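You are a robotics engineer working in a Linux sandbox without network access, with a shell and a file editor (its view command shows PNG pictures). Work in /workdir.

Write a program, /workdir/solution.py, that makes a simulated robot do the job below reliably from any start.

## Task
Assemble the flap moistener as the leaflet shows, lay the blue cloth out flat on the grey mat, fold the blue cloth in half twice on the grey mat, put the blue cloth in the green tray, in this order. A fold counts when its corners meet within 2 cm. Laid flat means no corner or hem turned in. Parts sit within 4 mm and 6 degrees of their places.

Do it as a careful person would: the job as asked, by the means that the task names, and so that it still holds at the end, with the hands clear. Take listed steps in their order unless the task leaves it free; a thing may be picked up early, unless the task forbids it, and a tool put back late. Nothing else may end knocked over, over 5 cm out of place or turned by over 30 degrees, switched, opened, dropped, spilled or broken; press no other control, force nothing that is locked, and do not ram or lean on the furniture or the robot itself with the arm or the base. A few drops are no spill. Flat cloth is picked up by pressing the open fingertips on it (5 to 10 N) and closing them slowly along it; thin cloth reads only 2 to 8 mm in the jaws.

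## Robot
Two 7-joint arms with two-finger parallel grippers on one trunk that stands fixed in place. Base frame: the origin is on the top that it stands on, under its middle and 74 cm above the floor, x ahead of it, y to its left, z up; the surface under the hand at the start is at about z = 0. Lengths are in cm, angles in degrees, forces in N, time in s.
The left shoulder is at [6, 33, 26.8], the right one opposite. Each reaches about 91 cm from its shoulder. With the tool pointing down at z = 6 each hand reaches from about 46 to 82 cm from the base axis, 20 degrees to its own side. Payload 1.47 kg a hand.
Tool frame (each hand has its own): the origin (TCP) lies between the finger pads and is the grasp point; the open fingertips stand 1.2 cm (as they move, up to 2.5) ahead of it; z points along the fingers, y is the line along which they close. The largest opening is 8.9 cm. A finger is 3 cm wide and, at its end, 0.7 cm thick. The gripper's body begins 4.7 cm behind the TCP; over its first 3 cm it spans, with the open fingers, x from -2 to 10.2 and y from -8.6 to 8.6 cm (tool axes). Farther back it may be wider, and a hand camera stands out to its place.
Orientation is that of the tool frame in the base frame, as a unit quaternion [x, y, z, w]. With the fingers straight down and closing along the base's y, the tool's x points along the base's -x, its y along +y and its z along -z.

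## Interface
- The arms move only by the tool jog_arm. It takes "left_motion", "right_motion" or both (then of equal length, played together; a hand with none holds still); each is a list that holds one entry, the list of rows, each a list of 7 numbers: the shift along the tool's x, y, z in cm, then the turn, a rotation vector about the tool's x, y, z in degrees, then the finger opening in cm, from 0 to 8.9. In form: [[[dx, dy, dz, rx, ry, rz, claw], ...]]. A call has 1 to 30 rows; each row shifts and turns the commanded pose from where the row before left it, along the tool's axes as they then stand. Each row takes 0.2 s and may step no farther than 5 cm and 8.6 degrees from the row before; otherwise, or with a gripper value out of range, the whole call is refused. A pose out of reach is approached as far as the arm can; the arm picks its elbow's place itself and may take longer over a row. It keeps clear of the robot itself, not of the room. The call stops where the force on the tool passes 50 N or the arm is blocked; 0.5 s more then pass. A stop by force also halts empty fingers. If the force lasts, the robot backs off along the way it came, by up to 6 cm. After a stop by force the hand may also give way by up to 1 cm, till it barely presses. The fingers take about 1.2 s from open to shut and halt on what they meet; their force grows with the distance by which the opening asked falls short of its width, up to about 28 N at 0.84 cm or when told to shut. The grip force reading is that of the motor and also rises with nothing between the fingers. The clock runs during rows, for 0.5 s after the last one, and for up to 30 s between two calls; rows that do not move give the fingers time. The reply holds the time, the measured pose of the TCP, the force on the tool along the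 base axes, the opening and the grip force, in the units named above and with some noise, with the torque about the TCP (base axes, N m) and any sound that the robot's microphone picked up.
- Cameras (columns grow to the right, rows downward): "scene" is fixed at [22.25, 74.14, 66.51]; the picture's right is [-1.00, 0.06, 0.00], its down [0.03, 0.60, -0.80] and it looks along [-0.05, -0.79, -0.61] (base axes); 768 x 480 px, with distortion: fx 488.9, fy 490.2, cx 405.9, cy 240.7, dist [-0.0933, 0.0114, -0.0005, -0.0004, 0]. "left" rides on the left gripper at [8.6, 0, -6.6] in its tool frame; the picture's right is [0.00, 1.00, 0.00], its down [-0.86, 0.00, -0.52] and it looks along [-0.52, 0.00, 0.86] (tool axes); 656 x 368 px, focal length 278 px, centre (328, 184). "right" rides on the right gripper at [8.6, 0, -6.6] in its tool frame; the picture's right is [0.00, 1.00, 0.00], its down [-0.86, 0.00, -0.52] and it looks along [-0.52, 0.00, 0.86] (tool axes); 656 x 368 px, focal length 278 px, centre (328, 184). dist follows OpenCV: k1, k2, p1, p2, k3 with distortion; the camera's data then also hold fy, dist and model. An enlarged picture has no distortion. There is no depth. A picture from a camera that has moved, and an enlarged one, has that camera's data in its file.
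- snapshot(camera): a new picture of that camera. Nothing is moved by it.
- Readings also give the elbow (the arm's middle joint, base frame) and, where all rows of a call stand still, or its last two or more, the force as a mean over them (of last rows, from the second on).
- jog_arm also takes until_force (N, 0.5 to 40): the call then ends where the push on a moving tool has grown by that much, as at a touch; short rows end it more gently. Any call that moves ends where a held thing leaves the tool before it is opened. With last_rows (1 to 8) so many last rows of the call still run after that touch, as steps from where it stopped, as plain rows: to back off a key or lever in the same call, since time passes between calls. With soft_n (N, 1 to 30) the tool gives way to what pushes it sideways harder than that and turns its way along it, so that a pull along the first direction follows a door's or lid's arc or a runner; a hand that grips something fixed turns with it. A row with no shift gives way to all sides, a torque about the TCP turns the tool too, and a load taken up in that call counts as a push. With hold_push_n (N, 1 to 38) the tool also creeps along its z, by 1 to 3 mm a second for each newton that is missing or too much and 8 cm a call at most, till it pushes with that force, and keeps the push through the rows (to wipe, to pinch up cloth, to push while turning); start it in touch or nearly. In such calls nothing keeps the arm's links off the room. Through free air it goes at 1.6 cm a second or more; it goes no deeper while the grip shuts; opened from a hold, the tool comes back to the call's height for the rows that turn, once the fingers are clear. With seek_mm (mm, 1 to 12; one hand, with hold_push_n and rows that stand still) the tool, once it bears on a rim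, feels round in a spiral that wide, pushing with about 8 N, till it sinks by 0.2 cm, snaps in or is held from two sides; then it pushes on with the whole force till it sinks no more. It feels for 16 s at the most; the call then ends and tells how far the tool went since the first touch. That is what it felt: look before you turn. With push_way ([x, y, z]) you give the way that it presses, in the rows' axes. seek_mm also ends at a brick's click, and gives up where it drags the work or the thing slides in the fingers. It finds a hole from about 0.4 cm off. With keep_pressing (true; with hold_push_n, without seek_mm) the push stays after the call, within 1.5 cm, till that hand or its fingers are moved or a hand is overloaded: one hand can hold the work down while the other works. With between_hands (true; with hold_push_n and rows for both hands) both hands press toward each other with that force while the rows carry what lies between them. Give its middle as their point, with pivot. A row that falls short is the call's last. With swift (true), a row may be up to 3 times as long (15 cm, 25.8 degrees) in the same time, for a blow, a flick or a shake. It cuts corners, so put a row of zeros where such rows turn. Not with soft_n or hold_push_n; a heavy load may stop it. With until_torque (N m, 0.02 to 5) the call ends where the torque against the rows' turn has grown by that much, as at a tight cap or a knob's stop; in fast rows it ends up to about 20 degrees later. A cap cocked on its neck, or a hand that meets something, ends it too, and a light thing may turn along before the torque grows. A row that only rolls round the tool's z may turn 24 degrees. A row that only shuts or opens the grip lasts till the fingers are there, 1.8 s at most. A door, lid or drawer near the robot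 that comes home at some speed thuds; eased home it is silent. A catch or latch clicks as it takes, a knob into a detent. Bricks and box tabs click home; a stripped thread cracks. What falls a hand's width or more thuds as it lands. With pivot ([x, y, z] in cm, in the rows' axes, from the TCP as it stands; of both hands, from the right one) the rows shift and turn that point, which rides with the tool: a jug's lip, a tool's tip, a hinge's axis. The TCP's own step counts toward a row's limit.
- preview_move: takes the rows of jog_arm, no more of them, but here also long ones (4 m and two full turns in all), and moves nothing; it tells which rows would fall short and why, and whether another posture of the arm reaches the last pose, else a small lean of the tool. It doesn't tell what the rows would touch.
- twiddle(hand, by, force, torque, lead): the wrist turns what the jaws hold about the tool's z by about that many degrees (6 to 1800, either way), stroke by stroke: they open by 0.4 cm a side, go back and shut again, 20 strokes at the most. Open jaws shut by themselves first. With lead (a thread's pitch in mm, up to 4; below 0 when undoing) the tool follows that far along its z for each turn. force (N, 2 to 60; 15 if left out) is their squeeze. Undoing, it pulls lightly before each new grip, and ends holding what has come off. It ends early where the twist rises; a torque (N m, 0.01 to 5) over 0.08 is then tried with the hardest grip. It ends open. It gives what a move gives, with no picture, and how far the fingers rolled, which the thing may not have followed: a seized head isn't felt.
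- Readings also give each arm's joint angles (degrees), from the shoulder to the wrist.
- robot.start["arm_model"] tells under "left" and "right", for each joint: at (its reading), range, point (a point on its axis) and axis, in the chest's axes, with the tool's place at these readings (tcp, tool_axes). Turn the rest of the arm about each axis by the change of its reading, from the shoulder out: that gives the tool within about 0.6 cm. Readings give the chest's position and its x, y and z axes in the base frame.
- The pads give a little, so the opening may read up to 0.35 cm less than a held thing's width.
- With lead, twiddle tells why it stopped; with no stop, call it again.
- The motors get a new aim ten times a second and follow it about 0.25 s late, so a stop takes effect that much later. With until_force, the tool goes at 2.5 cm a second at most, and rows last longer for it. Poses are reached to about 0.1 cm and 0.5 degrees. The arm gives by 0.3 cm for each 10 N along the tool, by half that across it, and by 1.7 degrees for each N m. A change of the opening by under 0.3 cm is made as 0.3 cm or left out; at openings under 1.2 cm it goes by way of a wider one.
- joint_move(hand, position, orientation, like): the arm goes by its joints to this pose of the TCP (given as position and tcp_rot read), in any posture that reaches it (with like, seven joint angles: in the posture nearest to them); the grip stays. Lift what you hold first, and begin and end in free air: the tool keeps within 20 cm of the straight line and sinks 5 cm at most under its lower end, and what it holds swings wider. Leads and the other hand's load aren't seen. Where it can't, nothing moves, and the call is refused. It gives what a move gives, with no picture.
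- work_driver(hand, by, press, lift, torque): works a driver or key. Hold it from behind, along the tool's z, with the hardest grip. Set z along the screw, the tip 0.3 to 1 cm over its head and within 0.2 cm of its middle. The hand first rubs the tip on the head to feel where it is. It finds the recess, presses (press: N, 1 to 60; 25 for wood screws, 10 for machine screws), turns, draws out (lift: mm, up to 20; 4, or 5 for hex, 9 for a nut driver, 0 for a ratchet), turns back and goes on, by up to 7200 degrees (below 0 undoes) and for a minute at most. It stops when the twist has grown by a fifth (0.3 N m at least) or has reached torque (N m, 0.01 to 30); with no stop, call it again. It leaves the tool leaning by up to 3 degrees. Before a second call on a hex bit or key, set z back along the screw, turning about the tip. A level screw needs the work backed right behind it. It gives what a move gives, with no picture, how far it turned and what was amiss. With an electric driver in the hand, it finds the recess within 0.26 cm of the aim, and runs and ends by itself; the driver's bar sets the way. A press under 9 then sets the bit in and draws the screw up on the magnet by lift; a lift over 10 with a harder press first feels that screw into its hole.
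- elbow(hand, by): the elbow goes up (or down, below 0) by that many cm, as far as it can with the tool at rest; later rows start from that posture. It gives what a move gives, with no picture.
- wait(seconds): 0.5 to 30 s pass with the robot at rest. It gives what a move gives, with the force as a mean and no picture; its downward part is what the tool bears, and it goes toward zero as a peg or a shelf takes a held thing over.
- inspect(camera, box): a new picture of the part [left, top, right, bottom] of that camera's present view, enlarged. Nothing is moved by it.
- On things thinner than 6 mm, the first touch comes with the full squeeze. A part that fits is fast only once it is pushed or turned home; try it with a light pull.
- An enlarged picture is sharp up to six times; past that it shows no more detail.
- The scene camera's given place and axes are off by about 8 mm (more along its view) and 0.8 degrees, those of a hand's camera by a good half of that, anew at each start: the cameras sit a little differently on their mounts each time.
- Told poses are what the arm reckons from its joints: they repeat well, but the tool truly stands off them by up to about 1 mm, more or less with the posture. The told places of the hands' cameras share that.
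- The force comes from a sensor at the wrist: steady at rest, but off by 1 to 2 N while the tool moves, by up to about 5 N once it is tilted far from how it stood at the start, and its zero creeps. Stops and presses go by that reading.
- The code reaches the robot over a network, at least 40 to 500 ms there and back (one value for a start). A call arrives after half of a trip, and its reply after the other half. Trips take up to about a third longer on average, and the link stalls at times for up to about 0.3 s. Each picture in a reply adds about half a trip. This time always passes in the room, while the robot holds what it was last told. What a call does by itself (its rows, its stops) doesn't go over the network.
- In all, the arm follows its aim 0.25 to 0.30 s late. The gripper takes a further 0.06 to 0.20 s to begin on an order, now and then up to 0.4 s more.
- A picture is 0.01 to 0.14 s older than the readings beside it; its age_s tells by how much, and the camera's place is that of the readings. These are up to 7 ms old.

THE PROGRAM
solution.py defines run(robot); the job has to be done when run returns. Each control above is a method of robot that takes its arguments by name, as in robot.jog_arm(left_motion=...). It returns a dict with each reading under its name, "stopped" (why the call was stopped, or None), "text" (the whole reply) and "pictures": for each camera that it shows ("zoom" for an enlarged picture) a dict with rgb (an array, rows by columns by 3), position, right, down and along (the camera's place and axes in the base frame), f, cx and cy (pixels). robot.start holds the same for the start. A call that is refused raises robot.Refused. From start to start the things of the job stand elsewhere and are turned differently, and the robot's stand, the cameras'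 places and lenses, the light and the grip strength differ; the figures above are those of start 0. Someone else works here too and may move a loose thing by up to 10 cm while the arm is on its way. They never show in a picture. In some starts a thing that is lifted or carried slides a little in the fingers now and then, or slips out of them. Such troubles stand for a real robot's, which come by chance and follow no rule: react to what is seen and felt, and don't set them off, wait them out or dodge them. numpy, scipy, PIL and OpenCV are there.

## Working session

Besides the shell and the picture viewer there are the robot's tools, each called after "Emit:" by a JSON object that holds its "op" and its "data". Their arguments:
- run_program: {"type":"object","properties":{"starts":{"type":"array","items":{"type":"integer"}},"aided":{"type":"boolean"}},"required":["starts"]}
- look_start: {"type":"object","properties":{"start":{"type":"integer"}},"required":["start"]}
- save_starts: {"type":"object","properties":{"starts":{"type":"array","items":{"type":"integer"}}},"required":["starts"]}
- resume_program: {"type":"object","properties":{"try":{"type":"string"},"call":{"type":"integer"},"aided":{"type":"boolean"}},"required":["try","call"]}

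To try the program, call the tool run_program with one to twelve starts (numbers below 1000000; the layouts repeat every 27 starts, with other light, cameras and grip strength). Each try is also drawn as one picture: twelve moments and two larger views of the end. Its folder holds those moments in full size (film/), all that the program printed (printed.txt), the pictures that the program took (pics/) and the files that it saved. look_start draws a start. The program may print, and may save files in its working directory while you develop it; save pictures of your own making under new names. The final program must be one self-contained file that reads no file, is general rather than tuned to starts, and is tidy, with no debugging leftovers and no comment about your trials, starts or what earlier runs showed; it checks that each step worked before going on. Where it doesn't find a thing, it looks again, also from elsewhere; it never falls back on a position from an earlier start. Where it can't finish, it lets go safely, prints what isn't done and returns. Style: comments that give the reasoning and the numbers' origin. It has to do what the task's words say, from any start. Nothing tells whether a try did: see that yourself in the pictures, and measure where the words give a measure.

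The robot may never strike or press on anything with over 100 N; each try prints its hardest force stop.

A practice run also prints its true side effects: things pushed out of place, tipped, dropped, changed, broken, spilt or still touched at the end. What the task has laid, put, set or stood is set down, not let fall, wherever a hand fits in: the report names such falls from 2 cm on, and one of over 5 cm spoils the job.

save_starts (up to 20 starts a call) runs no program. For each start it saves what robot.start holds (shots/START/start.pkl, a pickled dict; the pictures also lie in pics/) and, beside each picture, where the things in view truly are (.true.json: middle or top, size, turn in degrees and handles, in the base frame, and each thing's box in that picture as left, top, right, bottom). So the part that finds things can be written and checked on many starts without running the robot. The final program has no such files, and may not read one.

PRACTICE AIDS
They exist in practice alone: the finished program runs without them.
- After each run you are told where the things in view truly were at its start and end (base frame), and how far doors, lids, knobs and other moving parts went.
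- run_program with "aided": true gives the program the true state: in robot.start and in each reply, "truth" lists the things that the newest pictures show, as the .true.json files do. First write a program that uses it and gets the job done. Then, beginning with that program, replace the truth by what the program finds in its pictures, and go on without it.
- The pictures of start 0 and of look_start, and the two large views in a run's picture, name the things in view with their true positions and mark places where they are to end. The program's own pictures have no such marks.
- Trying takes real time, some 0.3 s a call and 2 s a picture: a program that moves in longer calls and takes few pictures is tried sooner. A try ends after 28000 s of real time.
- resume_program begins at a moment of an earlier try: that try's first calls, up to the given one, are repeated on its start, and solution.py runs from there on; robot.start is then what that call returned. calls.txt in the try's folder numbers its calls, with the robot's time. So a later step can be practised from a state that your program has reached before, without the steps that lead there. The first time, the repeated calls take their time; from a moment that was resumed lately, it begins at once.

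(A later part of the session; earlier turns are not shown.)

```bash
cd /workdir; cat src/d_camera.py src/e_room.py
```

```text
# ---------------------------------------------------------------------------------------------
# Pictures
# ---------------------------------------------------------------------------------------------

class View:
    """A picture from a hand's camera.

    `mount` is the camera's error on its mount (a shift and a turn, in its own axes). All views
    of one camera share that array, so that calibrating it corrects them all.
    """

    def __init__(self, picture, arm, robot_spheres):
        self.rgb = np.asarray(picture["rgb"])
        self.hand, self.mount = arm.name, arm.mount
        self.told_p = np.array(picture["position"], float)
        told = np.array([picture["right"], picture["down"], picture["along"]], float).T
        self.told_r = Rotation.from_matrix(told).as_matrix()
        self.focal = float(picture["f"])
        self.middle = np.array([picture["cx"], picture["cy"]], float) - 0.5
        self.size = np.array(self.rgb.shape[1::-1])
        # Ratios of brightness and colour hold in any light, so all work is done on logarithms.
        self.log = np.log(cv2.GaussianBlur(self.rgb.astype(np.float32), (0, 0), 0.6) + 12)
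        self.free = np.ones(self.rgb.shape[:2], np.uint8)
        for piece in finger_outlines(arm.opening):
            self.hide(piece @ arm.r.T + arm.p)
        p, r = self.pose()
        for *centre, radius in robot_spheres:
            if (centre - p) @ r[:, 2] > radius + 4:
                self.hide(centre + (radius + 0.6) * BALL)

    def hide(self, points):
        """Mark the outline of these points as showing nothing of the top."""
        pixels = np.clip(self.project(points), -3000, 3000)
        cv2.fillConvexPoly(self.free, cv2.convexHull(np.int32(pixels)), 0)

    def pose(self, mount=None):
        mount = self.mount if mount is None else mount
        return self.told_p + self.told_r @ mount[:3], self.told_r @ from_rotvec(mount[3:])

    def project(self, points, mount=None):
        """Pixels of points in the base frame; far outside the picture for those behind it."""
        p, r = self.pose(mount)
        local = (np.asarray(points, float) - p) @ r
        return local[..., :2] / np.maximum(local[..., 2:], 1e-3) * self.focal + self.middle

    def rays(self, pixels):
        flat = (np.asarray(pixels, float) - self.middle) / self.focal
        return np.concatenate([flat, np.ones_like(flat[..., :1])], axis=-1) @ self.pose()[1].T

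    def on_level(self, pixels, z):
        """Where the rays through these pixels meet the level z."""
        p, rays = self.pose()[0], self.rays(pixels)
        return p + rays * ((z - p[2]) / np.minimum(rays[..., 2:], -1e-3))

    def sample(self, picture, pixels):
        pixels = np.clip(pixels, -9, 9000).astype(np.float32)
        return cv2.remap(picture, pixels[..., 0], pixels[..., 1], cv2.INTER_LINEAR)

    def shows(self, pixels):
        """Whether these pixels lie in the picture, with nothing of the robot before them."""
        u, v = np.moveaxis(np.clip(np.rint(pixels), -1, self.size).astype(int), -1, 0)
        inside = (u > 0) & (v > 0) & (u < self.size[0] - 1) & (v < self.size[1] - 1)
        return inside & (self.free[v * inside, u * inside] > 0)


BALL = np.array([unit(d) for d in itertools.product((-1, 0, 1), repeat=3) if any(d)])


class Chart:
    """A level grid over a square of the top, on which pictures are laid together."""

    def __init__(self, centre, half, step):
        marks = np.arange(-half, half + step / 2, step)
        self.xy = np.stack(np.meshgrid(centre[0] + marks, centre[1] + marks), axis=-1)
        self.step = step

    def lay(self, view, picture, z):
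        """A picture's values on the level z, NaN where the view does not show it."""
        pixels = view.project(np.dstack([self.xy, np.full(self.xy.shape[:2], z)]))
        values = view.sample(picture, pixels)
        values[~view.shows(pixels)] = np.nan
        return values

    def merge(self, views, cue, z):
        """The median over the views of cue(view): what stands off the level z drops out."""
        layers = np.sort([self.lay(view, cue(view), z) for view in views], axis=0)
        count = np.isfinite(layers).sum(axis=0, keepdims=True)
        low, high = (np.take_along_axis(layers, np.maximum(count - k, 0) // 2, 0) for k in (1, 0))
        return ((low + high) / 2)[0]

    def stamp(self, points, weights):
        """A kernel that sums a chart's values at these offsets with these weights."""
        cells = np.rint(np.asarray(points)[:, :2] / self.step).astype(int)
        reach = np.abs(cells).max()
        kernel = np.zeros((2 * reach + 1, 2 * reach + 1), np.float32)
        np.add.at(kernel, (cells[:, 1] + reach, cells[:, 0] + reach), weights)
        return kernel

    def peak(self, scores):
        index = np.unravel_index(np.argmax(scores), scores.shape)
        return float(scores[index]), self.xy[index]


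def gather(chart_values, kernel):
    return cv2.filter2D(np.nan_to_num(chart_values).astype(np.float32), -1, kernel,
                        borderType=cv2.BORDER_CONSTANT)


def rectangle(length, width, z, step, margin=0.0):
    """Points along the sides of a rectangle, and the outward normals there."""
    points, normals = [], []
    for normal, out, span in (((1, 0), length, width), ((0, 1), width, length)):
        along = np.arange(0, span / 2 - margin, step)
        for sign, s in itertools.product((1, -1), np.r_[-along[:0:-1], along]):
            n = sign * np.array([*normal, 0.0])
            points.append(n * out / 2 + np.cross(UP, n) * s + UP * z)
            normals.append(n)
    return np.array(points), np.array(normals)


def placed(points, pose):
    """Points of a thing's own frame in the base frame; a pose is (x, y, yaw)."""
    return points @ turn(UP, pose[2]).T + at(pose, 0)


def across_edges(view, points, tangents, reach):
    """(pixels, normals, offsets, slopes) of the colours across the edges through these points."""
    pixels = view.project(points)
    along = view.project(points + 0.05 * tangents) - pixels
    normals = along[:, ::-1] * (-1, 1) / np.maximum(np.hypot(*along.T), 1e-9)[:, None]
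    offsets = np.arange(-reach - 1, reach + 1.25, 0.5)
    colours = view.sample(view.log, pixels[:, None] + offsets[None, :, None] * normals[:, None])
    return pixels, normals, offsets[2:-2], colours[:, 4:] - colours[:, :-4]


def strongest(offsets, strength):
    """The offset of each row's peak, between the samples, and the peak's height."""
    rows, index = np.arange(len(strength)), np.argmax(strength[:, 1:-1], axis=1) + 1
    a, b, c = (strength[rows, index + k] for k in (-1, 0, 1))
    shift = np.clip((a - c) / np.minimum(2 * (a - 2 * b + c), -1e-6), -0.5, 0.5)
    return offsets[index] + 0.5 * shift, b


# ---------------------------------------------------------------------------------------------
# The room: mat, camera calibration, leaflet and wall
# ---------------------------------------------------------------------------------------------

MAT_SIZE = (46.0, 34.0)
WALL_FROM_MAT = 48.5         # the wall runs along the mat, this far from its middle
LEAFLET_SIZE = (42.0, 19.3, 26.5)


def brightness(view):
    return view.log.mean(axis=2)


def find_mat(views):
    """(x, y, yaw) of the dark rectangle on the light top, or None."""
    chart = Chart((22, 0), 60, 0.5)
    light = chart.merge(views, lambda v: brightness(v) - np.percentile(brightness(v), 75), 0)
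    dark = np.clip(-light, 0.2, 0.6) - 0.4
    rim, normals = rectangle(*MAT_SIZE, 0, 0.5)
    points = np.vstack([rim - normals * 1.2, rim + normals * 1.2])
    weights = np.repeat([2.5, -2.5], len(rim)) / len(rim)
    score, xy, yaw = max(((*chart.peak(gather(dark, chart.stamp(placed(points, (0, 0, yaw)),
                                                                weights))), yaw)
                          for yaw in range(0, 180, 3)), key=lambda found: found[0])
    return np.array([*xy, yaw]) if score > 0.5 else None


def calibrate(views, mat):
    """Fit the mat's pose and both cameras' mounts to the mat's edges in all the views.

    Returns the mat's pose and, for each hand, how far its camera's mount is still in doubt (cm).
    """
    rim, normals = rectangle(*MAT_SIZE, 0.05, 0.7, margin=1.0)
    tangents = np.cross(UP, normals)
    mounts = {view.hand: view.mount for view in views}
    slot = {hand: slice(3 + 6 * k, 9 + 6 * k) for k, hand in enumerate(mounts)}
    state = np.concatenate([mat, *mounts.values()])
    for reach in (14, 7, 3, 2):
        seen = []
        for view in views:
            pixels, across, offsets, slopes = across_edges(
                view, placed(rim, state), placed(tangents, (0, 0, state[2])), reach)
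            # Seen from above, the normals in the picture point out of the mat: dark to light.
            shift, height = strongest(offsets, slopes.min(axis=2))
            good = view.shows(pixels) & (height > 0.2)
            seen.append((view, good, (pixels + shift[:, None] * across)[good], across[good]))

        def misses(state):
            points = placed(rim, state)
            edges = [((view.project(points[good], state[slot[view.hand]]) - found) * across).sum(1)
                     for view, good, found, across in seen]
            return np.concatenate(edges + [state[3:] * 0.5])

        fit = optimize.least_squares(misses, state, loss="cauchy", f_scale=reach / 5)
        state = fit.x
        for hand, mount in mounts.items():
            mount[:] = state[slot[hand]]
    spread = np.sqrt(np.diag(np.linalg.inv(fit.jac.T @ fit.jac)))
    return state[:3], {hand: float(spread[slot[hand]][:3].max()) for hand in mounts}


def raised_points(views):
    """Points of printed things above the top, from features matched between the views."""
    sift, matcher = cv2.SIFT_create(), cv2.BFMatcher()
    features = [sift.detectAndCompute(cv2.cvtColor(v.rgb, cv2.COLOR_RGB2GRAY), v.free)
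                for v in views]
    points = []
    for (a, (keys_a, marks_a)), (b, (keys_b, marks_b)) in itertools.combinations(
            zip(views, features), 2):
        eye_a, eye_b = a.pose()[0], b.pose()[0]
        if dist(eye_a, eye_b) < 6 or min(len(keys_a), len(keys_b)) < 2:
            continue
        for best, second in matcher.knnMatch(marks_a, marks_b, k=2):
            if best.distance < 0.75 * second.distance:
                ray_a = a.rays(keys_a[best.queryIdx].pt)
                ray_b = b.rays(keys_b[best.trainIdx].pt)
                s, t = np.linalg.lstsq(np.c_[ray_a, -ray_b], eye_b - eye_a, rcond=None)[0]
                if min(s, t) > 12 and dist(eye_a + s * ray_a, eye_b + t * ray_b) < 0.25:
                    points.append(eye_a + s * ray_a)
    points = np.reshape(points, (-1, 3))
    return points[(points[:, 2] > 2) & (points[:, 2] < LEAFLET_SIZE[2] + 1)]


def find_leaflet(views):
    """The leaflet as an obstacle, from the leaning plane on which its print lies; or None."""
    points = raised_points(views)
    points, best = points[points[:, 2] > 5], (20, None, None)
    for yaw in range(360):
        foot = points[:, :2] @ way(yaw + 90) - points[:, 2] * np.tan(np.radians(Board.LEAN))
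        near = np.abs(foot[:, None] - foot[None, ::4]) < 0.5
        on = near[:, np.argmax(near.sum(axis=0))] if near.size else []
        if np.sum(on) > best[0]:
            best = (np.sum(on), yaw, (points[on, :2] @ way(yaw), np.median(foot[on])))
    if best[1] is None:
        return None
    (along, foot), (length, depth, height) = best[2], LEAFLET_SIZE
    # Whatever was not seen of its length may lie at either end.
    first, last = np.percentile(along, [1, 99])
    length += max(length - (last - first), 0)
    centre = way(best[1]) * (first + last) / 2 + way(best[1] + 90) * (foot + depth / 2)
    return Board(centre, best[1], length, depth, height)


def hide_leaflet(view, leaflet):
    """Blank the leaflet in a view: its drawings have the colours of the things themselves."""
    corners = leaflet.corners()
    corners[1::4] += leaflet.axes[:, 1] * LEAFLET_SIZE[2] * np.tan(np.radians(Board.LEAN))
    corners[3::4] = corners[1::4]
    eye, axes = view.pose()
    edges = np.vstack([np.linspace(a, b, 20) for a, b in itertools.combinations(corners, 2)])
    ahead = edges[(edges - eye) @ axes[:, 2] > 5]
    if len(ahead) > 2:
        view.hide(ahead)


def patch(views, cue, level, z, least_area):
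    """The box round the largest patch of the top where a cue passes a level, or None."""
    chart = Chart((28, 0), 72, 0.5)
    mask = np.nan_to_num(chart.merge(views, cue, z)) > level
    labels, count = ndimage.label(ndimage.binary_opening(mask, iterations=2))
    sizes = np.bincount(labels.ravel())[1:] * chart.step ** 2
    if count == 0 or sizes.max() < least_area:
        return None
    xy, size, yaw = cv2.minAreaRect(np.float32(chart.xy[labels == np.argmax(sizes) + 1]))
    return Box(xy, yaw, size[0] + 1, size[1] + 1, 2 * z)


def tint(view, red, green, blue):
    """A mix of the colours' logarithms, less that of the light top, whose tint is the light's."""
    mix = view.log @ np.float32([red, green, blue])
    light = brightness(view)
    plain = (light > np.percentile(light, 50)) & (np.ptp(view.log, axis=2) < 0.25)
    return mix - (np.median(mix[plain]) if plain.any() else 0.0)


def yellowness(view):
    return np.minimum(tint(view, 0, 1, -1), 1.2 - 2 * tint(view, 1, -1, 0))


def greenness(view):
    return np.minimum(tint(view, -1, 1, 0), tint(view, 0, 1, -1))


def survey_pose(arm, pitch, spin):
    """A pose high over the top and in front of the mast, where nothing can stand."""
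    r = hand_down(-15, pitch) @ turn(UP, -spin)
    p = np.array([30.0, 16.0, 66.0]) + 24.7 * r[:, 2]
    mirror = np.diag([1, -arm.mirror, 1])
    return mirror @ p, mirror @ r @ mirror, FULL_OPEN


def survey(rig):
    """Look all round, calibrate the cameras and note the room. Returns the mat and the views."""
    arms, views = list(rig.arms.values()), []
    rig.move_both([{arm: (at(arm.p, max(arm.p[2], 37)), arm.r, FULL_OPEN) for arm in arms}], 4.5)
    homes = {arm: arm.posture(*survey_pose(arm, 12, 0)[:2]) for arm in arms}
    for arm in sorted(arms, key=lambda a: -gap(rig.bulk(a, homes[a]), rig.bulk(rig.other(a)))):
        rig.repose(arm, homes[arm])
    for turns in (((12, 0), (12, 80), (30, 60), (42, 0), (30, -60), (12, -80)),
                  ((0, -40), (25, -100), (25, 0), (0, 40), (25, 110))):
        for pitch, spin in turns:
            rig.move_both([{arm: survey_pose(arm, pitch, spin) for arm in arms}], 4.5)
            views += [rig.look(arm) for arm in arms]
        mat = find_mat(views)
        if mat is not None:
            mat, doubt = calibrate(views, mat)
            leaflet = find_leaflet(views)
            if leaflet is not None and max(doubt.values()) < 0.25:
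                break
    else:
        raise Trouble("the mat or the leaflet is not to be seen")
    back = way(mat[2] + 90) * np.sign(way(mat[2] + 90) @ leaflet.axes[:2, 1])
    rig.obstacles.update(leaflet=leaflet, wall=Wall(mat[:2] + back * WALL_FROM_MAT, back))
    for view in views:
        hide_leaflet(view, leaflet)
    shirts = patch(views, yellowness, 0.5, 3.5, 80)
    if shirts is not None:
        rig.obstacles["shirts"] = shirts
    return mat, views
```

```bash
cd /workdir; cat src/h_parts.py
```

```text
# ---------------------------------------------------------------------------------------------
# The moistener's parts, and seeing them
# ---------------------------------------------------------------------------------------------
# All measures were taken from enlarged pictures. A part's own frame has its origin under the
# middle and x along the length. Edges are rows (point, tangent); solids are rows of planes.

EDGE_STEP = 0.25


def block(x, y, z):
    """A box between these bounds, as planes (outward normal, offset)."""
    bounds = np.sort([x, y, z], axis=1)
    return np.c_[np.r_[-np.eye(3), np.eye(3)], np.r_[-bounds[:, 0], bounds[:, 1]]]


def circle(axis, centre, radius):
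    """Points and tangents round the x axis (0) or the z axis (2)."""
    angles = np.linspace(0, 2 * np.pi, int(2 * np.pi * radius / EDGE_STEP), endpoint=False)
    out = np.roll(np.c_[0 * angles, np.cos(angles), np.sin(angles)], axis, axis=1)
    return np.c_[np.add(centre, radius * out), np.cross(np.eye(3)[axis], out)]


def drum(axis, centre, radius, length):
    """A cylinder as planes."""
    rim = circle(axis, (0, 0, 0), 1.0)[:, :3]
    normals = np.r_[rim, np.eye(3)[[axis]], -np.eye(3)[[axis]]]
    return np.c_[normals, normals @ centre + np.r_[np.full(len(rim), radius), [length / 2] * 2]]


def stroke(a, b):
    """Points and tangents from a to b."""
    count = max(int(dist(a, b) / EDGE_STEP), 1)
    shares = (np.arange(count)[:, None] + 0.5) / count
    return np.c_[a + shares * np.subtract(b, a), np.tile(unit(np.subtract(b, a)), (count, 1))]


def mirrored(*strokes):
    """These strokes (a, b) in all four quarters of a part."""
    return np.vstack([stroke(np.multiply(a, signs), np.multiply(b, signs)) for a, b in strokes
                      for signs in itertools.product((1, -1), (1, -1), (1,))])


def border(x, y, z, notch=0.0):
    """The edges of a level rectangle with these half sides, less a notch in either end."""
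    return mirrored(((0, y, z), (x - 0.1, y, z)), ((x, notch, z), (x, y - 0.1, z)))


def frame_of(outer, inner, z):
    """The four bars of a frame with these outer and inner half sides, as solids."""
    return [block(*xy, z) for s in (-1, 1) for xy in (
        ((-outer[0], outer[0]), (s * inner[1], s * outer[1])),
        ((s * inner[0], s * outer[0]), (-outer[1], outer[1])))]


def hidden(solids, points, eye):
    """Which of these points lie behind one of the solids, as seen from the eye."""
    behind = np.zeros(len(points), bool)
    for planes in solids:
        outside = points @ planes[:, :3].T - planes[:, 3] + 0.04
        slope = (eye - points) @ planes[:, :3].T
        crossing = -outside / np.where(np.abs(slope) < 1e-9, 1e-9, slope)
        enter = np.where(slope < 0, crossing, 0).max(axis=1).clip(0)
        behind |= enter < np.where(slope >= 0, crossing, 1).min(axis=1)
    return behind


def redness(view):
    return np.minimum(tint(view, 1, -1, 0), 0.6 - tint(view, 0, 1, -1)) / 0.35


def navy(view):
    return tint(view, -1, 0, 1) / 0.4


def orange(view):
    return np.minimum(tint(view, 1, -1, 0) / 0.3, tint(view, 0, 1, -1) / 0.45)


def neutral(view):
    return 1.5 - np.maximum(np.abs(tint(view, 1, -1, 0)), np.abs(tint(view, 0, 1, -1))) / 0.16


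def pale(view):
    light = brightness(view)
    return np.minimum(neutral(view), (light - np.percentile(light, 70)) / 0.35 + 1.4)


class Part:
    """What a part looks like, how it is handled, and where it is (origin `p`, axes `r`).

    The jaws take it across `width`, with the fingertips `grip` over its origin. In its place
    its origin stands `seat` over that of the part that bears it, and it passes that part's top
    at `entry`. The fingers may have to leave it up to `short` over its place.
    """

    rest = 0.0           # the height of its origin where it lies ready
    round = False
    short = 0.0
    spare = 1.6          # how much wider than the part the jaws open
    pitches = (0, 12, -12, 24, -24)

    def __init__(self):
        self.p, self.r = None, np.eye(3)

    @property
    def yaw(self):
        return heading(self.r[:2, 0])

    def put(self, xy, yaw, z=None):
        self.p, self.r = at(xy, self.rest if z is None else z), turn(UP, yaw)

    def box(self):
        return Box(self.p, self.yaw, *self.size[:2], self.p[2] + self.size[2])

    def middle(self):
        return self.p + self.r[:, 2] * self.size[2] / 2

    def corners(self, margin=0.0):
        signs = np.array(list(itertools.product((-1, 1), repeat=3)))
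        return self.middle() + signs * (np.divide(self.size, 2) + margin) @ self.r.T

    def hull(self):
        """Points whose outline in a picture covers the part."""
        return self.edges[:, :3] * (1.03, 1.04, 1) @ self.r.T + self.p

    def contour(self, eye):
        """The edges that may show from this point of its own frame."""
        return self.edges

    def hides(self, points, eye):
        return hidden(self.solids, (points - self.p) @ self.r, (eye - self.p) @ self.r)


class Foot(Part):
    name, size, colour = "foot", (11.2, 8.0, 1.6), staticmethod(redness)
    solids = [block((-5.53, 5.53), (-3.93, 3.93), (0.05, 1.0)),
              *frame_of((5.0, 3.6), (4.5, 3.1), (1, 1.6)),
              *frame_of((5.0, 3.6), (4.28, 2.88), (1, 1.38))]
    edges = np.vstack([border(5.55, 3.95, 0.05), border(5.55, 3.95, 0.95), border(5.0, 3.6, 1.6),
                       border(5.0, 3.6, 1.0), border(4.5, 3.1, 1.6), border(4.28, 2.88, 1.38),
                       border(4.28, 2.88, 1.0)])
    outline = border(5.5, 3.9, 0.9)
    face = np.vstack([border(4.8, 3.3, 1.6), border(3, 2, 1)])


class Well(Part):
    name, size, colour = "well", (8.4, 5.6, 5.2), staticmethod(navy)
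    width, grip, seat, entry = 5.6, 2.0, 1.0, 1.6
    solids = [block((-4.2, 4.2), (-2.8, 2.8), (0, 0.45)),
              *frame_of((4.2, 2.8), (3.6, 2.3), (0, 5.2))]
    edges = np.vstack([border(4.2, 2.8, 5.2, 0.75), border(3.6, 2.3, 5.2, 0.75),
                       border(4.2, 2.8, 0), mirrored(((4.2, 2.8, 0.2), (4.2, 2.8, 5.0)),
                                                     ((4.2, 0.45, 3.9), (4.2, 0.45, 4.9)))])
    outline = border(4.2, 2.8, 5.2)
    face = border(3.8, 2.45, 5.2, 0.8)


class Wick(Part):
    name, size, colour, round = "wick", (4.0, 4.0, 1.7), staticmethod(orange), True
    # The fingers fit into the well only lengthwise, nearly upright and with 0.2 cm to spare.
    width, grip, seat, entry, pitches = 4.0, 0.8, 0.45, 5.2, (0, 6, -6)
    solids = [drum(2, (0, 0, 0.85), 1.98, 1.7)]
    edges = np.vstack([circle(2, (0, 0, 0.02), 1.98), circle(2, (0, 0, 1.68), 1.98)])
    outline = circle(2, (0, 0, 1.7), 2.0)
    face = np.vstack([circle(2, (0, 0, 1.7), 1.5), circle(2, (0, 0, 1.7), 0.7)])


class Roller(Part):
    name, size, colour = "roller", (8.8, 3.8, 3.8), staticmethod(pale)
    rest = 0.3           # on its chock
    # The fingertips meet the well's rim when the stubs have just entered the notches.
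    width, grip, seat, entry, short = 3.8, 1.4, 2.35, 5.2, 1.55
    pitches = (0, 10, -10)
    solids = [drum(0, (0, 0, 1.9), 1.9, 7.0), drum(0, (0, 0, 1.9), 0.4, 8.8)]
    edges = np.vstack([circle(0, (s * x, 0, 1.9), radius) for s in (-1, 1)
                       for x, radius in ((3.47, 1.87), (4.37, 0.38))])
    outline = border(3.6, 2.0, 2.0)
    face = np.vstack([border(3.0, 1.3, 2.0), border(2.5, 0.5, 2.0)])

    def contour(self, eye):
        """Its ends, and the lines where the sight grazes the drum and the stubs."""
        toward, lines = (eye - UP * 1.9) * (0, 1, 1), [self.edges]
        for radius, first, last in ((1.9, -3.3, 3.3), (0.4, 3.6, 4.3), (0.4, -4.3, -3.6)):
            graze = np.degrees(np.arccos(radius / np.linalg.norm(toward)))
            for angle in (graze, -graze):
                _, y, z = turn((1, 0, 0), angle) @ unit(toward) * radius + UP * 1.9
                lines.append(stroke((first, y, z), (last, y, z)))
        return np.vstack(lines)


class Collar(Part):
    name, size, colour = "collar", (9.8, 6.3, 1.1), staticmethod(neutral)
    # It is held by its thin plate; the fingertips below that meet the well's rim first.
    width, grip, seat, entry, short = 5.7, 0.3, 4.4, 6.15, 0.55
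    pitches = (0, 8, -8)
    solids = [*frame_of((4.9, 2.85), (3.75, 1.85), (0.8, 1.1)),
              *(block((s * 4.6, s * 4.9), (-2.85, 2.85), (0, 0.8)) for s in (-1, 1)),
              *(block((s * 3.05, s * 4.6), (t * 2.9, t * 3.15), (0.1, 1.05))
                for s in (-1, 1) for t in (-1, 1))]
    edges = np.vstack([border(4.9, 2.85, 1.1), border(3.75, 1.85, 1.1), border(3.75, 1.85, 0.8),
                       mirrored(((0, 2.85, 0.8), (3.0, 2.85, 0.8)), ((4.9, 0, 0), (4.9, 2.8, 0)),
                                ((3.1, 3.15, 1.05), (4.6, 3.15, 1.05)),
                                ((3.1, 3.15, 0.1), (4.6, 3.15, 0.1)))])
    outline = np.vstack([border(4.9, 2.9, 1.0), border(3.7, 1.8, 1.0)])
    face = border(4.3, 2.35, 1.1)


def grain(picture, faint):
    """The edges' directions as (cos, sin) of twice the normal's angle, 1 long where distinct."""
    gx, gy = (cv2.Sobel(picture, cv2.CV_32F, *order, scale=1 / 8) for order in ((1, 0), (0, 1)))
    both = np.dstack([(gx * gx - gy * gy).sum(axis=2), 2 * (gx * gy).sum(axis=2)])
    return both / (np.linalg.norm(both, axis=2, keepdims=True) + 3 * faint ** 2)


def doubled(tangents):
    """What grain() gives on edges that run along these level or picture directions."""
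    x, y = tangents[..., 0], tangents[..., 1]
    return np.stack([y * y - x * x, -2 * x * y], axis=-1) / (x * x + y * y + 1e-12)[..., None]


def search(views, part, centre, reach, taken=()):
    """Likely places of a part within reach of a point, best first: (score, xy, yaw).

    The score joins the part's colour with its outline, of which the weaker pair of sides counts.
    """
    chart, z = Chart(centre, reach + 7, 0.3), part.rest + part.outline[0, 2]
    layers = np.array([grain(chart.lay(view, view.log, z), 0.04) for view in views])
    edges = np.nansum(layers, axis=0) / np.maximum(np.isfinite(layers).sum(axis=0), 1)
    edges = cv2.GaussianBlur(np.float32(edges), (0, 0), 0.7)
    colour = np.clip(chart.merge(views, part.colour, z), 0, 1)
    lengthwise = np.abs(part.outline[:, 3]) > 0.7
    groups = [part.outline[(lengthwise == side) & (np.sign(part.outline[:, int(side)]) == sign)]
              for side in (False, True) for sign in (-1, 1)]
    best, yaws = np.zeros(chart.xy.shape[:2]), np.zeros(chart.xy.shape[:2])
    for yaw in range(0, 180, 180 if part.round else 6):
        r, sides = turn(UP, yaw), []
        for group in groups:
            weights = doubled(group[:, 3:] @ r.T) / len(group)
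            sides.append(sum(gather(edges[..., k], chart.stamp(group[:, :3] @ r.T, weights[:, k]))
                             for k in (0, 1)))
        inside = gather(colour, chart.stamp(part.face[:, :3] @ r.T, 1 / len(part.face)))
        score = np.prod(np.clip(sides, 0.02, 1), axis=0) ** 0.25 * inside ** 2
        yaws[score > best] = yaw
        best = np.maximum(best, score)
    best[np.linalg.norm(chart.xy - centre[:2], axis=2) > reach] = 0
    for other in taken:
        best[np.linalg.norm(chart.xy - other.p[:2], axis=2) < 3] = 0
    places = []
    for _ in range(4):
        score, xy = chart.peak(best)
        places.append((score, xy, yaws.flat[np.argmax(best)]))
        best[np.linalg.norm(chart.xy - xy, axis=2) < 3] = 0
    return places


class Fit:
    """Fits a part's pose to its edges in one view.

    The pose is changed by shifts along and turns about `axes`; `spreads` tell how far each of
    these six is likely to be off. `screens` are other parts that may hide some of it; `least`
    is the share of its edges that should show all the same.
    """

    def __init__(self, view, part, spreads, axes=np.eye(3), screens=(), least=0.5):
        self.view, self.part, self.axes, self.screens = view, part, axes, screens
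        eye = (view.pose()[0] - part.p) @ part.r
        self.least = least * np.sum(~hidden(part.solids, part.contour(eye)[:, :3], eye))
        self.spreads, self.middle, self.r = np.array(spreads), part.middle(), part.r
        self.scale = view.focal / dist(self.middle, view.pose()[0])      # pixels to a centimetre
        self.field = view.free[..., None] * grain(
            cv2.GaussianBlur(view.log, (0, 0), 0.03 * self.scale), 0.4 / self.scale)

    def posed(self, change):
        r = from_rotvec(self.axes @ change[3:]) @ self.r
        return self.middle + self.axes @ change[:3] - r[:, 2] * self.part.size[2] / 2, r

    def edges(self, change):
        """The points and tangents, in its own frame, of the edges that the part shows."""
        (p, r), eye = self.posed(change), self.view.pose()[0]
        edges = self.part.contour((eye - p) @ r)
        shown = ~hidden(self.part.solids, edges[:, :3], (eye - p) @ r)
        for screen in self.screens:
            shown &= ~screen.hides(edges[:, :3] @ r.T + p, eye)
        return edges[shown, :3], edges[shown, 3:]

    def scan(self, change, spans, step, count):
        """The best few distinct changes on a grid of +-spans round this one."""
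        view, soft = self.view, cv2.GaussianBlur(self.field, (0, 0), step * self.scale / 2)
        # A turn of 14 degrees moves the part's ends by about 1 cm.
        steps = np.repeat([step, step * 14], 3)
        marks = [np.arange(-(span // s), span // s + 1) * s for span, s in zip(spans, steps)]
        shifts, changes, scores = np.array(list(itertools.product(*marks[:3]))), [], []
        for swing in itertools.product(*marks[3:]):
            turned = change + np.r_[0, 0, 0, swing]
            (p, r), (points, tangents) = self.posed(turned), self.edges(turned)
            changes.append(turned + np.pad(shifts, ((0, 0), (0, 3))))
            if len(points) == 0:
                scores.append(np.zeros(len(shifts)))
                continue
            points = points @ r.T + p
            along = view.project(points + 0.05 * tangents @ r.T) - view.project(points)
            values = view.sample(soft, view.project(points + (shifts @ self.axes.T)[:, None]))
            scores.append((values * doubled(along)).sum(axis=(1, 2)) / max(len(points), self.least))
        changes, scores, best = np.vstack(changes), np.concatenate(scores), []
        while len(best) < count and scores.max() > -1:
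            best.append(changes[np.argmax(scores)])
            scores[np.abs((changes - best[-1]) / steps).max(axis=1) < 2.5] = -1
        return best

    def refine(self, change):
        """(share of the edges found, change) after drawing the edges onto those in the view."""
        view, share = self.view, 0.0
        for reach in (0.12, 0.08, 0.06):
            (p, r), (points, tangents) = self.posed(change), self.edges(change)
            if len(points) < 10:
                return 0.0, change
            pixels, across, offsets, slopes = across_edges(
                view, points @ r.T + p, tangents @ r.T, max(round(reach * self.scale), 2))
            shift, height = strongest(offsets, np.linalg.norm(slopes, axis=2))
            found, shown = pixels + shift[:, None] * across, view.shows(pixels)
            weight = np.clip(height / 0.15, 0, 1) * shown

            def misses(change):
                p, r = self.posed(change)
                off = ((view.project(points @ r.T + p) - found) * across).sum(axis=1)
                return np.r_[weight * off / self.scale / 0.025, change / self.spreads]

            fit = optimize.least_squares(misses, change, loss=lambda z: soft_loss(z, len(points)))
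            change, near = fit.x, np.abs(fit.fun[:len(points)]) < 1.6 * weight
            share = np.sum(near & (weight > 0.4)) / max(shown.sum(), self.least)
        return float(share), change

    def adopt(self, spans):
        """Search within +-spans and give the part the pose found; False if it is not there.

        A true fit finds 0.7 to 1 of the edges, a false one seldom more than 0.4.
        """
        close = np.sign(spans) * np.repeat([0.25, 3], 3)
        self.share, change = max((self.refine(self.scan(rough, close, 0.07, 1)[0])
                                  for rough in self.scan(np.zeros(6), spans, 0.2, 3)),
                                 key=lambda fitted: fitted[0])
        if self.share > 0.56:
            self.part.p, self.part.r = self.posed(change)
        return self.share > 0.56


def soft_loss(squares, count):
    """Cauchy's loss and its derivatives for the first `count` misses, squares for the rest."""
    soft = np.arange(len(squares)) < count
    slope = np.where(soft, 1 / (1 + squares), 1.0)
    return np.array([np.where(soft, np.log1p(squares), squares), slope, -slope ** 2 * soft])
```

```bash
cd /workdir; cat src/i_assemble.py
```

```text
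# ---------------------------------------------------------------------------------------------
# Assembling the moistener
# ---------------------------------------------------------------------------------------------

HOVER = 6.5      # from this far over a grasp the hand's camera has the part in mid picture
LIFT = 1.3       # parts are carried this low, so that one that slips out comes to no harm
LYING = (9, 9, 0.2, 0.6, 0.6, 30)      # spreads for a part that lies on the level
ASKEW = (9, 9, 1.0, 8, 8, 30)          # and for one that may have landed on something


def grasp_pose(part, origin, side, pitch):
    """The tool's pose with the jaws shut on a part whose origin is there."""
    r = hand_down(side, pitch)
    return origin + UP * part.grip - r[:, 2] * tip_lead(part.width), r


def sides_for(part, yaw):
    """The headings of the camera with which a hand holds a part in line with this yaw."""
    return (yaw + 90, yaw - 90) if part.round else (yaw, yaw + 180)


class Assembly:
    """The leaflet's steps: the well on the foot, then wick, roller and collar on the well."""

    def __init__(self, rig, mat, views):
        self.rig, self.mat = rig, mat
        self.foot, self.well, self.wick, self.roller, self.collar = self.parts = (
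            Foot(), Well(), Wick(), Roller(), Collar())
        self.built, known = [self.foot], []
        for part in (self.foot, self.well, self.wick, self.collar, self.roller):
            part.put(*search(views, part, (28, 0), 70, known)[0][1:])
            known.append(part)
        self.rig.obstacles["chock"] = Box(self.roller.p, self.roller.yaw, 5.5, 5.5, 1.2)
        self.note()

    def note(self):
        self.rig.obstacles.update({part.name: part.box() for part in self.parts})

    def others(self, part):
        return [other for other in self.parts if other is not part]

    def bearer(self, part):
        return self.foot if part is self.well else self.well

    # ---- finding ----

    def sight(self, arm, part, spans, spreads=LYING, view=None):
        """Correct a part's pose from where the hand is; False if it is not there."""
        view = view or self.rig.look(arm, part.corners(spans[0]))
        spans = (*spans[:5], 0 if part.round else spans[5])
        screens = [other for other in self.others(part) if dist(other.p, part.p) < 15
                   and not (part in self.built and other in self.built)]
        found = Fit(view, part, spreads, screens=screens).adopt(spans)
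        self.note()
        return found

    def examine(self, part, spans, spreads=LYING):
        """Like sight(), with whichever idle hand gets the best view."""
        view = self.rig.look_down(part.corners(1.0), 25, enlarge=True)
        return self.sight(None, part, spans, spreads, view)

    def hunt(self, part):
        """Find a part that is not where it was: round that place first, then all over the top."""
        last, views, tried = at(part.p, 0), [], []
        taken = [other for other in self.others(part) if other not in self.built]
        rounds = [[last], [last], [last + at(22 * way(a), 0) for a in (0, 90, 180, 270)]]
        for spots, reach in zip(rounds, (16, 25, 50)):
            for spot in spots:
                try:
                    views.append(self.rig.look_down(
                        Box(spot, 0, 16, 16, 1).corners()[::2], 45,
                        not_from=views[-1].pose()[0] if views else None))
                except Trouble:
                    continue
            for score, xy, yaw in search(views, part, last, reach, taken)[:3] if views else ():
                if score < 0.12 or any(dist(xy, other) < 1.5 for other in tried):
                    continue
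                tried.append(xy)
                part.put(xy, yaw, part.p[2] if part in self.built else None)
                try:
                    if self.examine(part, (2, 2, 0, 0, 0, 18), ASKEW):
                        return
                except Trouble:
                    continue
            part.put(last, part.yaw, part.p[2])
        raise Trouble(f"the {part.name} is not to be found")

    def hunt_base(self):
        """Find the foot, with what stands on it; the well shows best once it is there."""
        lead = self.built[min(len(self.built) - 1, 1)]
        if not self.examine(lead, (2, 2, 0, 0, 0, 18)):
            self.hunt(lead)
        self.align(lead)

    def align(self, lead):
        """Have the parts that are built so far stand where this one of them is seen."""
        for part in self.built:
            part.put(lead.p, lead.yaw, 0 if part is self.foot else self.seat_of(part)[2])
        self.note()

    def seat_of(self, part):
        return self.bearer(part).p + UP * part.seat

    # ---- choosing a hand ----

    def room(self, arm, part, origin, side, pitch, skip):
        """The clearance for taking or leaving a part there, and for hovering over that place."""
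        (p, r), least = grasp_pose(part, origin, side, pitch), 2.5
        other = self.rig.fixed_bulk(self.rig.other(arm))
        for rise in (0, HOVER):
            room, q = self.rig.best_posture(arm, p + UP * rise, r, part.width + part.spare, skip,
                                            other)
            if q is None:
                return room
            least = min(least, room)
        return least - max(abs(q[6]) - 110, 0) / 40

    def placings(self, arm, part, pitch, seat, yaw):
        """(clearance, side) of the better way round for this hand to put a part in its place."""
        skip = [other.name for other in (part, *self.built, self.well)]
        return max((self.room(arm, part, seat, side, pitch, skip)
                    - abs(wrap(side - side_of(arm.r))) / 900 * arm.busy, side)
                   for side in sides_for(part, yaw))

    def takings(self, part):
        """{(arm, pitch): (clearance, side)} for the ways to take a part where it lies."""
        sides = range(0, 360, 30) if part.round else (part.yaw, part.yaw + 180)
        skip = [part.name] + [other.name for other in self.built if dist(other.p, part.p) < 4]
        skip += ["chock"] * (part is self.roller)
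        return {(arm, pitch): max((self.room(arm, part, part.p, side, pitch, skip)
                                   - abs(pitch) / 30, side) for side in sides)
                for arm in self.rig.arms.values() for pitch in part.pitches}

    def best_way(self, part, takings, seat, yaw):
        """(clearance, arm, side, pitch) of the best way to take a part and put it in place."""
        best = (-99.0, None, 0, 0)
        for (arm, pitch), (room, side) in sorted(takings.items(), key=lambda item: -item[1][0]):
            if room > best[0]:
                room = min(room, self.placings(arm, part, pitch, seat, yaw)[0] - abs(pitch) / 30)
                best = max(best, (room, arm, side, pitch), key=lambda way_: way_[0])
        return best

    # ---- the foot ----

    def make_room(self):
        """Slide the foot a little where it lies too close to the robot for the hands to work."""
        foot, rest = self.foot, self.parts[1:]
        takings = {part: self.takings(part) for part in rest}
        limits = {part: min(max(takings[part].values())[0], 1.3) for part in rest}

        def lack(xy):
            """How much less room the hands have at a foot there than they have anyway."""
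            return max(limits[part] - self.best_way(
                part, takings[part], at(xy, part.seat + (part is not self.well)), foot.yaw)[0]
                for part in rest)

        for _ in range(3):
            now = lack(foot.p)
            if now < 0.5:
                return
            slides = []
            for wall, aside in itertools.product(range(0, 360, 90), (0, 25, -25)):
                for length in (3, 6, 9, 13):
                    end = foot.p[:2] + length * way(foot.yaw + wall + aside)
                    lane = self.lane(end)
                    if lane < -0.5:
                        break
                    # The cloth will need the middle of the mat.
                    cost = (max(lack(end), 0) + length / 30 + abs(aside) / 100 + max(1 - lane, 0)
                            + max(25 - dist(end, self.mat[:2]), 0) / 6)
                    slides.append((cost, wall, end))
            for cost, wall, end in sorted(slides, key=lambda slide: slide[0])[:6]:
                if cost < now and self.slide(foot.yaw + wall, 3.3 if wall % 180 == 0 else 1.9, end):
                    break
            else:
                return
            self.hunt_base()

    def lane(self, end):
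        """The least gap to other things that the foot has at the end and midway of a slide."""
        foot = self.foot
        rim = Foot.outline[::3, :3] @ foot.r.T
        points = np.vstack([rim + at(foot.p[:2] + (end - foot.p[:2]) * s, 0) for s in (0.5, 1)])
        robot = np.vstack([MAST[:1]] + [arm.shape[:1] for arm in self.rig.arms.values()])
        return min(gap(np.c_[points, np.ones(len(points))], robot),
                   *(thing.distance(points).min() for name, thing in self.rig.obstacles.items()
                     if name != foot.name))

    def slide(self, toward, reach, end):
        """Draw the foot to `end` with shut fingertips in its pocket; False if no hand can."""
        rig, foot = self.rig, self.foot
        start = at(foot.p[:2] + way(toward) * reach, 1.0)
        shift = at(end - foot.p[:2] + way(toward) * 0.3, 0)
        options = []
        for arm, side, lean in itertools.product(rig.arms.values(), (90, -90), LEANS):
            p, r, _ = tip_pose(start, toward + side, 0, lean)
            other = rig.fixed_bulk(rig.other(arm))
            room = min(rig.best_posture(arm, p + step, r, 0, [foot.name], other)[0]
                       for step in (0 * UP, 4 * UP, shift))
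            options.append((min(room, 2) - np.linalg.norm(lean) / 30, arm, p, r))
        room, arm, p, r = max(options, key=lambda option: option[0])
        if room < -1:
            return False
        rig.travel(arm, p + 4 * UP, r, 0, [foot.name])
        rig.move(arm, p + 1.2 * UP)
        rig.move(arm, p - 0.3 * UP, step=0.15, until_force=2.5)
        if arm.p[2] - p[2] < 0.95:
            rig.move(arm, arm.aim_p + 0.1 * UP)
            rig.move(arm, arm.aim_p + shift, step=0.5, until_force=18)
            foot.p = foot.p + at(arm.p - p, 0) - at(way(toward) * 0.3, 0)
        rig.move(arm, arm.aim_p - at(way(toward) * 0.4, 0))
        rig.move(arm, arm.aim_p + 6 * UP)
        return True

    # ---- taking and placing ----

    def take(self, part):
        """Pick a part up; returns the arm and its pitch."""
        rig = self.rig
        for _ in range(3):
            room, arm, side, pitch = self.best_way(part, self.takings(part), self.seat_of(part),
                                                   self.bearer(part).yaw)
            if room < -1.5:
                raise Trouble(f"no hand can take the {part.name} to its place")
            p, r = grasp_pose(part, part.p, side, pitch)
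            rig.travel(arm, p + HOVER * UP, r, part.width + part.spare)
            before, yaw = part.p, part.yaw
            if not self.sight(arm, part, (2, 2, 0, 0, 0, 18), LYING if part.p[2] < 0.5 else ASKEW):
                self.hunt(part)
            elif dist(before, part.p) < 1.2 and (part.round or abs(wrap(yaw - part.yaw)) < 10):
                break
        else:
            raise Trouble(f"the {part.name} does not stay put")
        p, r = grasp_pose(part, part.p, side + (0 if part.round else wrap(part.yaw - yaw)), pitch)
        rig.move(arm, p + UP * (part.size[2] - part.grip + 1.0), r)
        if rig.move(arm, p, step=0.4, until_force=4):
            raise Trouble(f"the fingers met something beside the {part.name}")
        rig.settle(arm, p, r, 0.08)
        # Asking for 1 cm less than the width gives the full squeeze.
        rig.move(arm, claw=part.width - 1.0)
        if not -0.6 < arm.opening - part.width < 0.35:
            raise Trouble(f"the jaws did not shut on the {part.name}")
        arm.busy, self.held = True, (arm.r.T @ (part.p - arm.p), arm.r.T @ part.r)
        if rig.move(arm, p + UP * (LIFT + 1.2 * (part is self.roller)), step=0.8):
            raise Trouble(f"the {part.name} slipped")
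        return arm, pitch

    def follow_hand(self, arm, part):
        part.p, part.r = arm.p + arm.r @ self.held[0], arm.r @ self.held[1]

    def carry(self, arm, part, origin, side, pitch):
        """Bring the held part's origin to a place, as low over the top as the things allow."""
        self.follow_hand(arm, part)
        hull = part.hull()[::4]
        r = hand_down(side, pitch)
        self.rig.travel(arm, origin - r @ self.held[0], r, skip=[part.name],
                        load=np.c_[(hull - arm.p) @ arm.r, np.zeros(len(hull))])

    def free_spot(self, arm, part, near, lengths, side, pitch):
        """The spot of the top nearest the held part, at one of these lengths from a point."""
        self.follow_hand(arm, part)
        hull = (part.hull()[::4] - part.p) @ arm.r @ hand_down(side, pitch).T
        things = [thing for name, thing in self.rig.obstacles.items() if name != part.name]
        for length in lengths:
            spots = [at(near[:2] + length * way(bearing), 0) for bearing in range(0, 360, 15)]
            for spot in sorted(spots, key=lambda spot: dist(spot, part.p)):
                if (min(thing.distance(hull + spot).min() for thing in things) > 1.2
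                        and self.room(arm, part, spot + UP * LIFT, side, pitch, [part.name]) > 1):
                    return spot
        return None

    def see_held(self, arm, part):
        """Measure how the part sits in the fingers now: it may have slid or turned in them."""
        self.follow_hand(arm, part)
        view = self.rig.look(arm, part.corners(1.2))
        for sink, spans in ((0, (0.6, 0, 0.6, 0, 9, 0)), (1.2, (2.0, 0, 1.8, 0, 30, 0))):
            part.p = part.p + sink * arm.r[:, 2]
            fit = Fit(view, part, (3, 0.1, 1.0, 0.7, 12, 0.7), arm.r)
            if fit.adopt(spans) and (sink or fit.share > 0.75):
                self.held = (arm.r.T @ (part.p - arm.p), arm.r.T @ part.r)
                return
            self.follow_hand(arm, part)
        raise Trouble(f"the {part.name} is not seen in the fingers")

    def aim(self, arm, part, origin, yaw):
        """The tool's pose that has the held part level, in line with this yaw and its origin there."""
        along = part.r[:, 0]
        if part.round:
            along = np.cross(np.cross(part.r[:, 2], arm.r[:, 1]), part.r[:, 2])
        top = np.cross(along, np.cross(UP, along)) if part is self.roller else part.r[:, 2]
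        want = at(way(heading(along) + wrap(yaw - heading(along), 180)), 0)
        swing = Rotation.align_vectors([want, UP], [unit(along), unit(top)])[0].as_matrix()
        half = part.size[2] / 2
        return origin + UP * half + swing @ (arm.p - part.middle()), swing @ arm.r

    def place(self, arm, part, pitch):
        """Set the held part into its place and let go."""
        rig, bearer = self.rig, self.bearer(part)
        for attempt in range(5):
            room, side = self.placings(arm, part, pitch, self.seat_of(part), bearer.yaw)
            if room < -1.5:
                raise Trouble(f"this hand cannot put the {part.name} in its place")
            beside = self.free_spot(arm, part, bearer.p, (8, 10, 12, 14), side, pitch)
            if beside is not None and dist(part.p[:2], bearer.p[:2]) > 15:
                self.carry(arm, part, beside + UP * LIFT, side, pitch)
                self.see_held(arm, part)
            # Held a little high and back, the part leaves its place open to the camera.
            self.carry(arm, part, at(bearer.p[:2] - way(side) * (1.5 if room > 1.5 else 0),
                                     bearer.p[2] + part.entry + 2.5), side, pitch)
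            self.see_held(arm, part)
            view = rig.look(arm, bearer.corners(1.0))
            view.hide(part.hull())
            screens = [other for other in self.built if other is not bearer]
            fit = Fit(view, bearer, LYING, screens=screens, least=0.25)
            if not fit.adopt((0.4, 0.4, 0, 0, 0, 3)):
                self.hunt_base()
                continue
            seat = self.seat_of(part)
            p, r = self.aim(arm, part, seat, bearer.yaw)
            upright = grasp_pose(part, seat, side_of(r), pitch)
            if dist(p, upright[0]) > (0.75 if part.round else 1.6) or np.linalg.norm(
                    rotvec(r.T @ upright[1])) > (9 if part.round else 18):
                raise Trouble(f"the {part.name} has slid too far in the fingers")
            if self.insert(arm, part, p, r):
                return
        raise Trouble(f"the {part.name} does not go into its place")

    def insert(self, arm, part, p, r):
        """Lower the held part to its place; there let go and rise. False if it is held up."""
        rig, over = self.rig, p + UP * (part.entry - part.seat + 0.5)
        if rig.move(arm, at(over, arm.aim_p[2]), r, step=1.5) or rig.move(arm, over, step=1.5):
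            raise Trouble(f"the {part.name} slipped")
        rig.settle(arm, over, r)
        stopped = rig.move(arm, p + UP * (part.short - 0.15), step=0.15, until_force=5)
        if stopped and "left the tool" in stopped:
            raise Trouble(f"the {part.name} slipped")
        if arm.p[2] - p[2] > part.short + 0.3:
            rig.move(arm, over + 1.5 * UP, step=1.5)
            return False
        if stopped:
            rig.move(arm, arm.p + 0.05 * UP)
        opening = part.width + (0.3 if part.round else part.spare)
        rig.jog({arm: [(arm.aim_p, arm.aim_r, opening)]})
        arm.busy = False
        rig.move(arm, over + UP * (0.5 - part.grip), step=0.8)
        rig.move(arm, p + UP * (HOVER + 1), claw=part.width + part.spare)
        return True

    def in_place(self, part, arm=None):
        """Look whether a part sits in its place, to better than the task's 4 mm and 6 degrees."""
        bearer = self.bearer(part)
        view = (self.rig.look(arm, bearer.corners(1.0)) if arm else
                self.rig.look_down(bearer.corners(1.0), 25, enlarge=True))
        part.put(bearer.p, bearer.yaw, self.seat_of(part)[2])
        if part.round and not Fit(view, bearer, LYING).adopt((0.8, 0.8, 0, 0, 0, 6)):
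            return False
        seen = Fit(view, part, (9, 9, 0.6, 4, 4, 30), screens=self.built, least=0.3).adopt(
            (1.6, 1.6, 0.8, 0, 0, 0 if part.round else 12))
        miss = part.middle() - self.seat_of(part) - UP * part.size[2] / 2
        lean = abs(part.r[2, 0]) if part is self.roller else np.hypot(*part.r[:2, 2])
        # But for the wick, a part that lies level at the right height can only be in its place.
        return (seen and np.hypot(*miss[:2]) < (0.34 if part.round else 0.5) and abs(miss[2]) < 0.3
                and lean < np.radians(4)
                and (part.round or abs(wrap(part.yaw - bearer.yaw, 180)) < 4))

    def let_go(self, part):
        """After trouble: set down whatever is still held, and lift the hands clear."""
        for arm in self.rig.arms.values():
            if arm.busy:
                if arm.opening > part.width - 0.7:
                    self.set_down(arm, part)
                self.follow_hand(arm, part)
                part.put(part.p, part.yaw)
                arm.busy = False
            if arm.p[2] < 13:
                self.rig.move(arm, at(arm.aim_p, 13), step=2)

    def set_down(self, arm, part):
        """Stand the held part on the nearest free spot of the top and open the jaws."""
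        rig, side = self.rig, side_of(arm.r)
        self.follow_hand(arm, part)
        spot = self.free_spot(arm, part, part.p, (0, 4, 8, 12, 16, 22), side, 0)
        if spot is not None and dist(spot[:2], part.p[:2]) > 1:
            self.carry(arm, part, at(spot, part.p[2] + 2), side, 0)
            self.follow_hand(arm, part)
        rig.move(arm, *self.aim(arm, part, at(part.p, min(part.p[2], 3)), part.yaw), step=2)
        rig.move(arm, arm.aim_p - 3.5 * UP, step=0.25, until_force=4)
        rig.move(arm, claw=part.width + part.spare)

    def add(self, part):
        """One step of the leaflet, done anew until the part is seen in its place."""
        for _ in range(7):
            try:
                arm, pitch = self.take(part)
                self.place(arm, part, pitch)
                if self.in_place(part, arm) or self.in_place(part):
                    self.built.append(part)
                    return self.align(self.well)
            except Trouble as trouble:
                print(f"{part.name}: {trouble}; looking again")
                self.let_go(part)
                self.hunt(part)
        raise Trouble(f"the {part.name} is not in its place")

    def build(self):
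        self.hunt_base()
        self.make_room()
        for part in self.parts[1:]:
            self.add(part)
```

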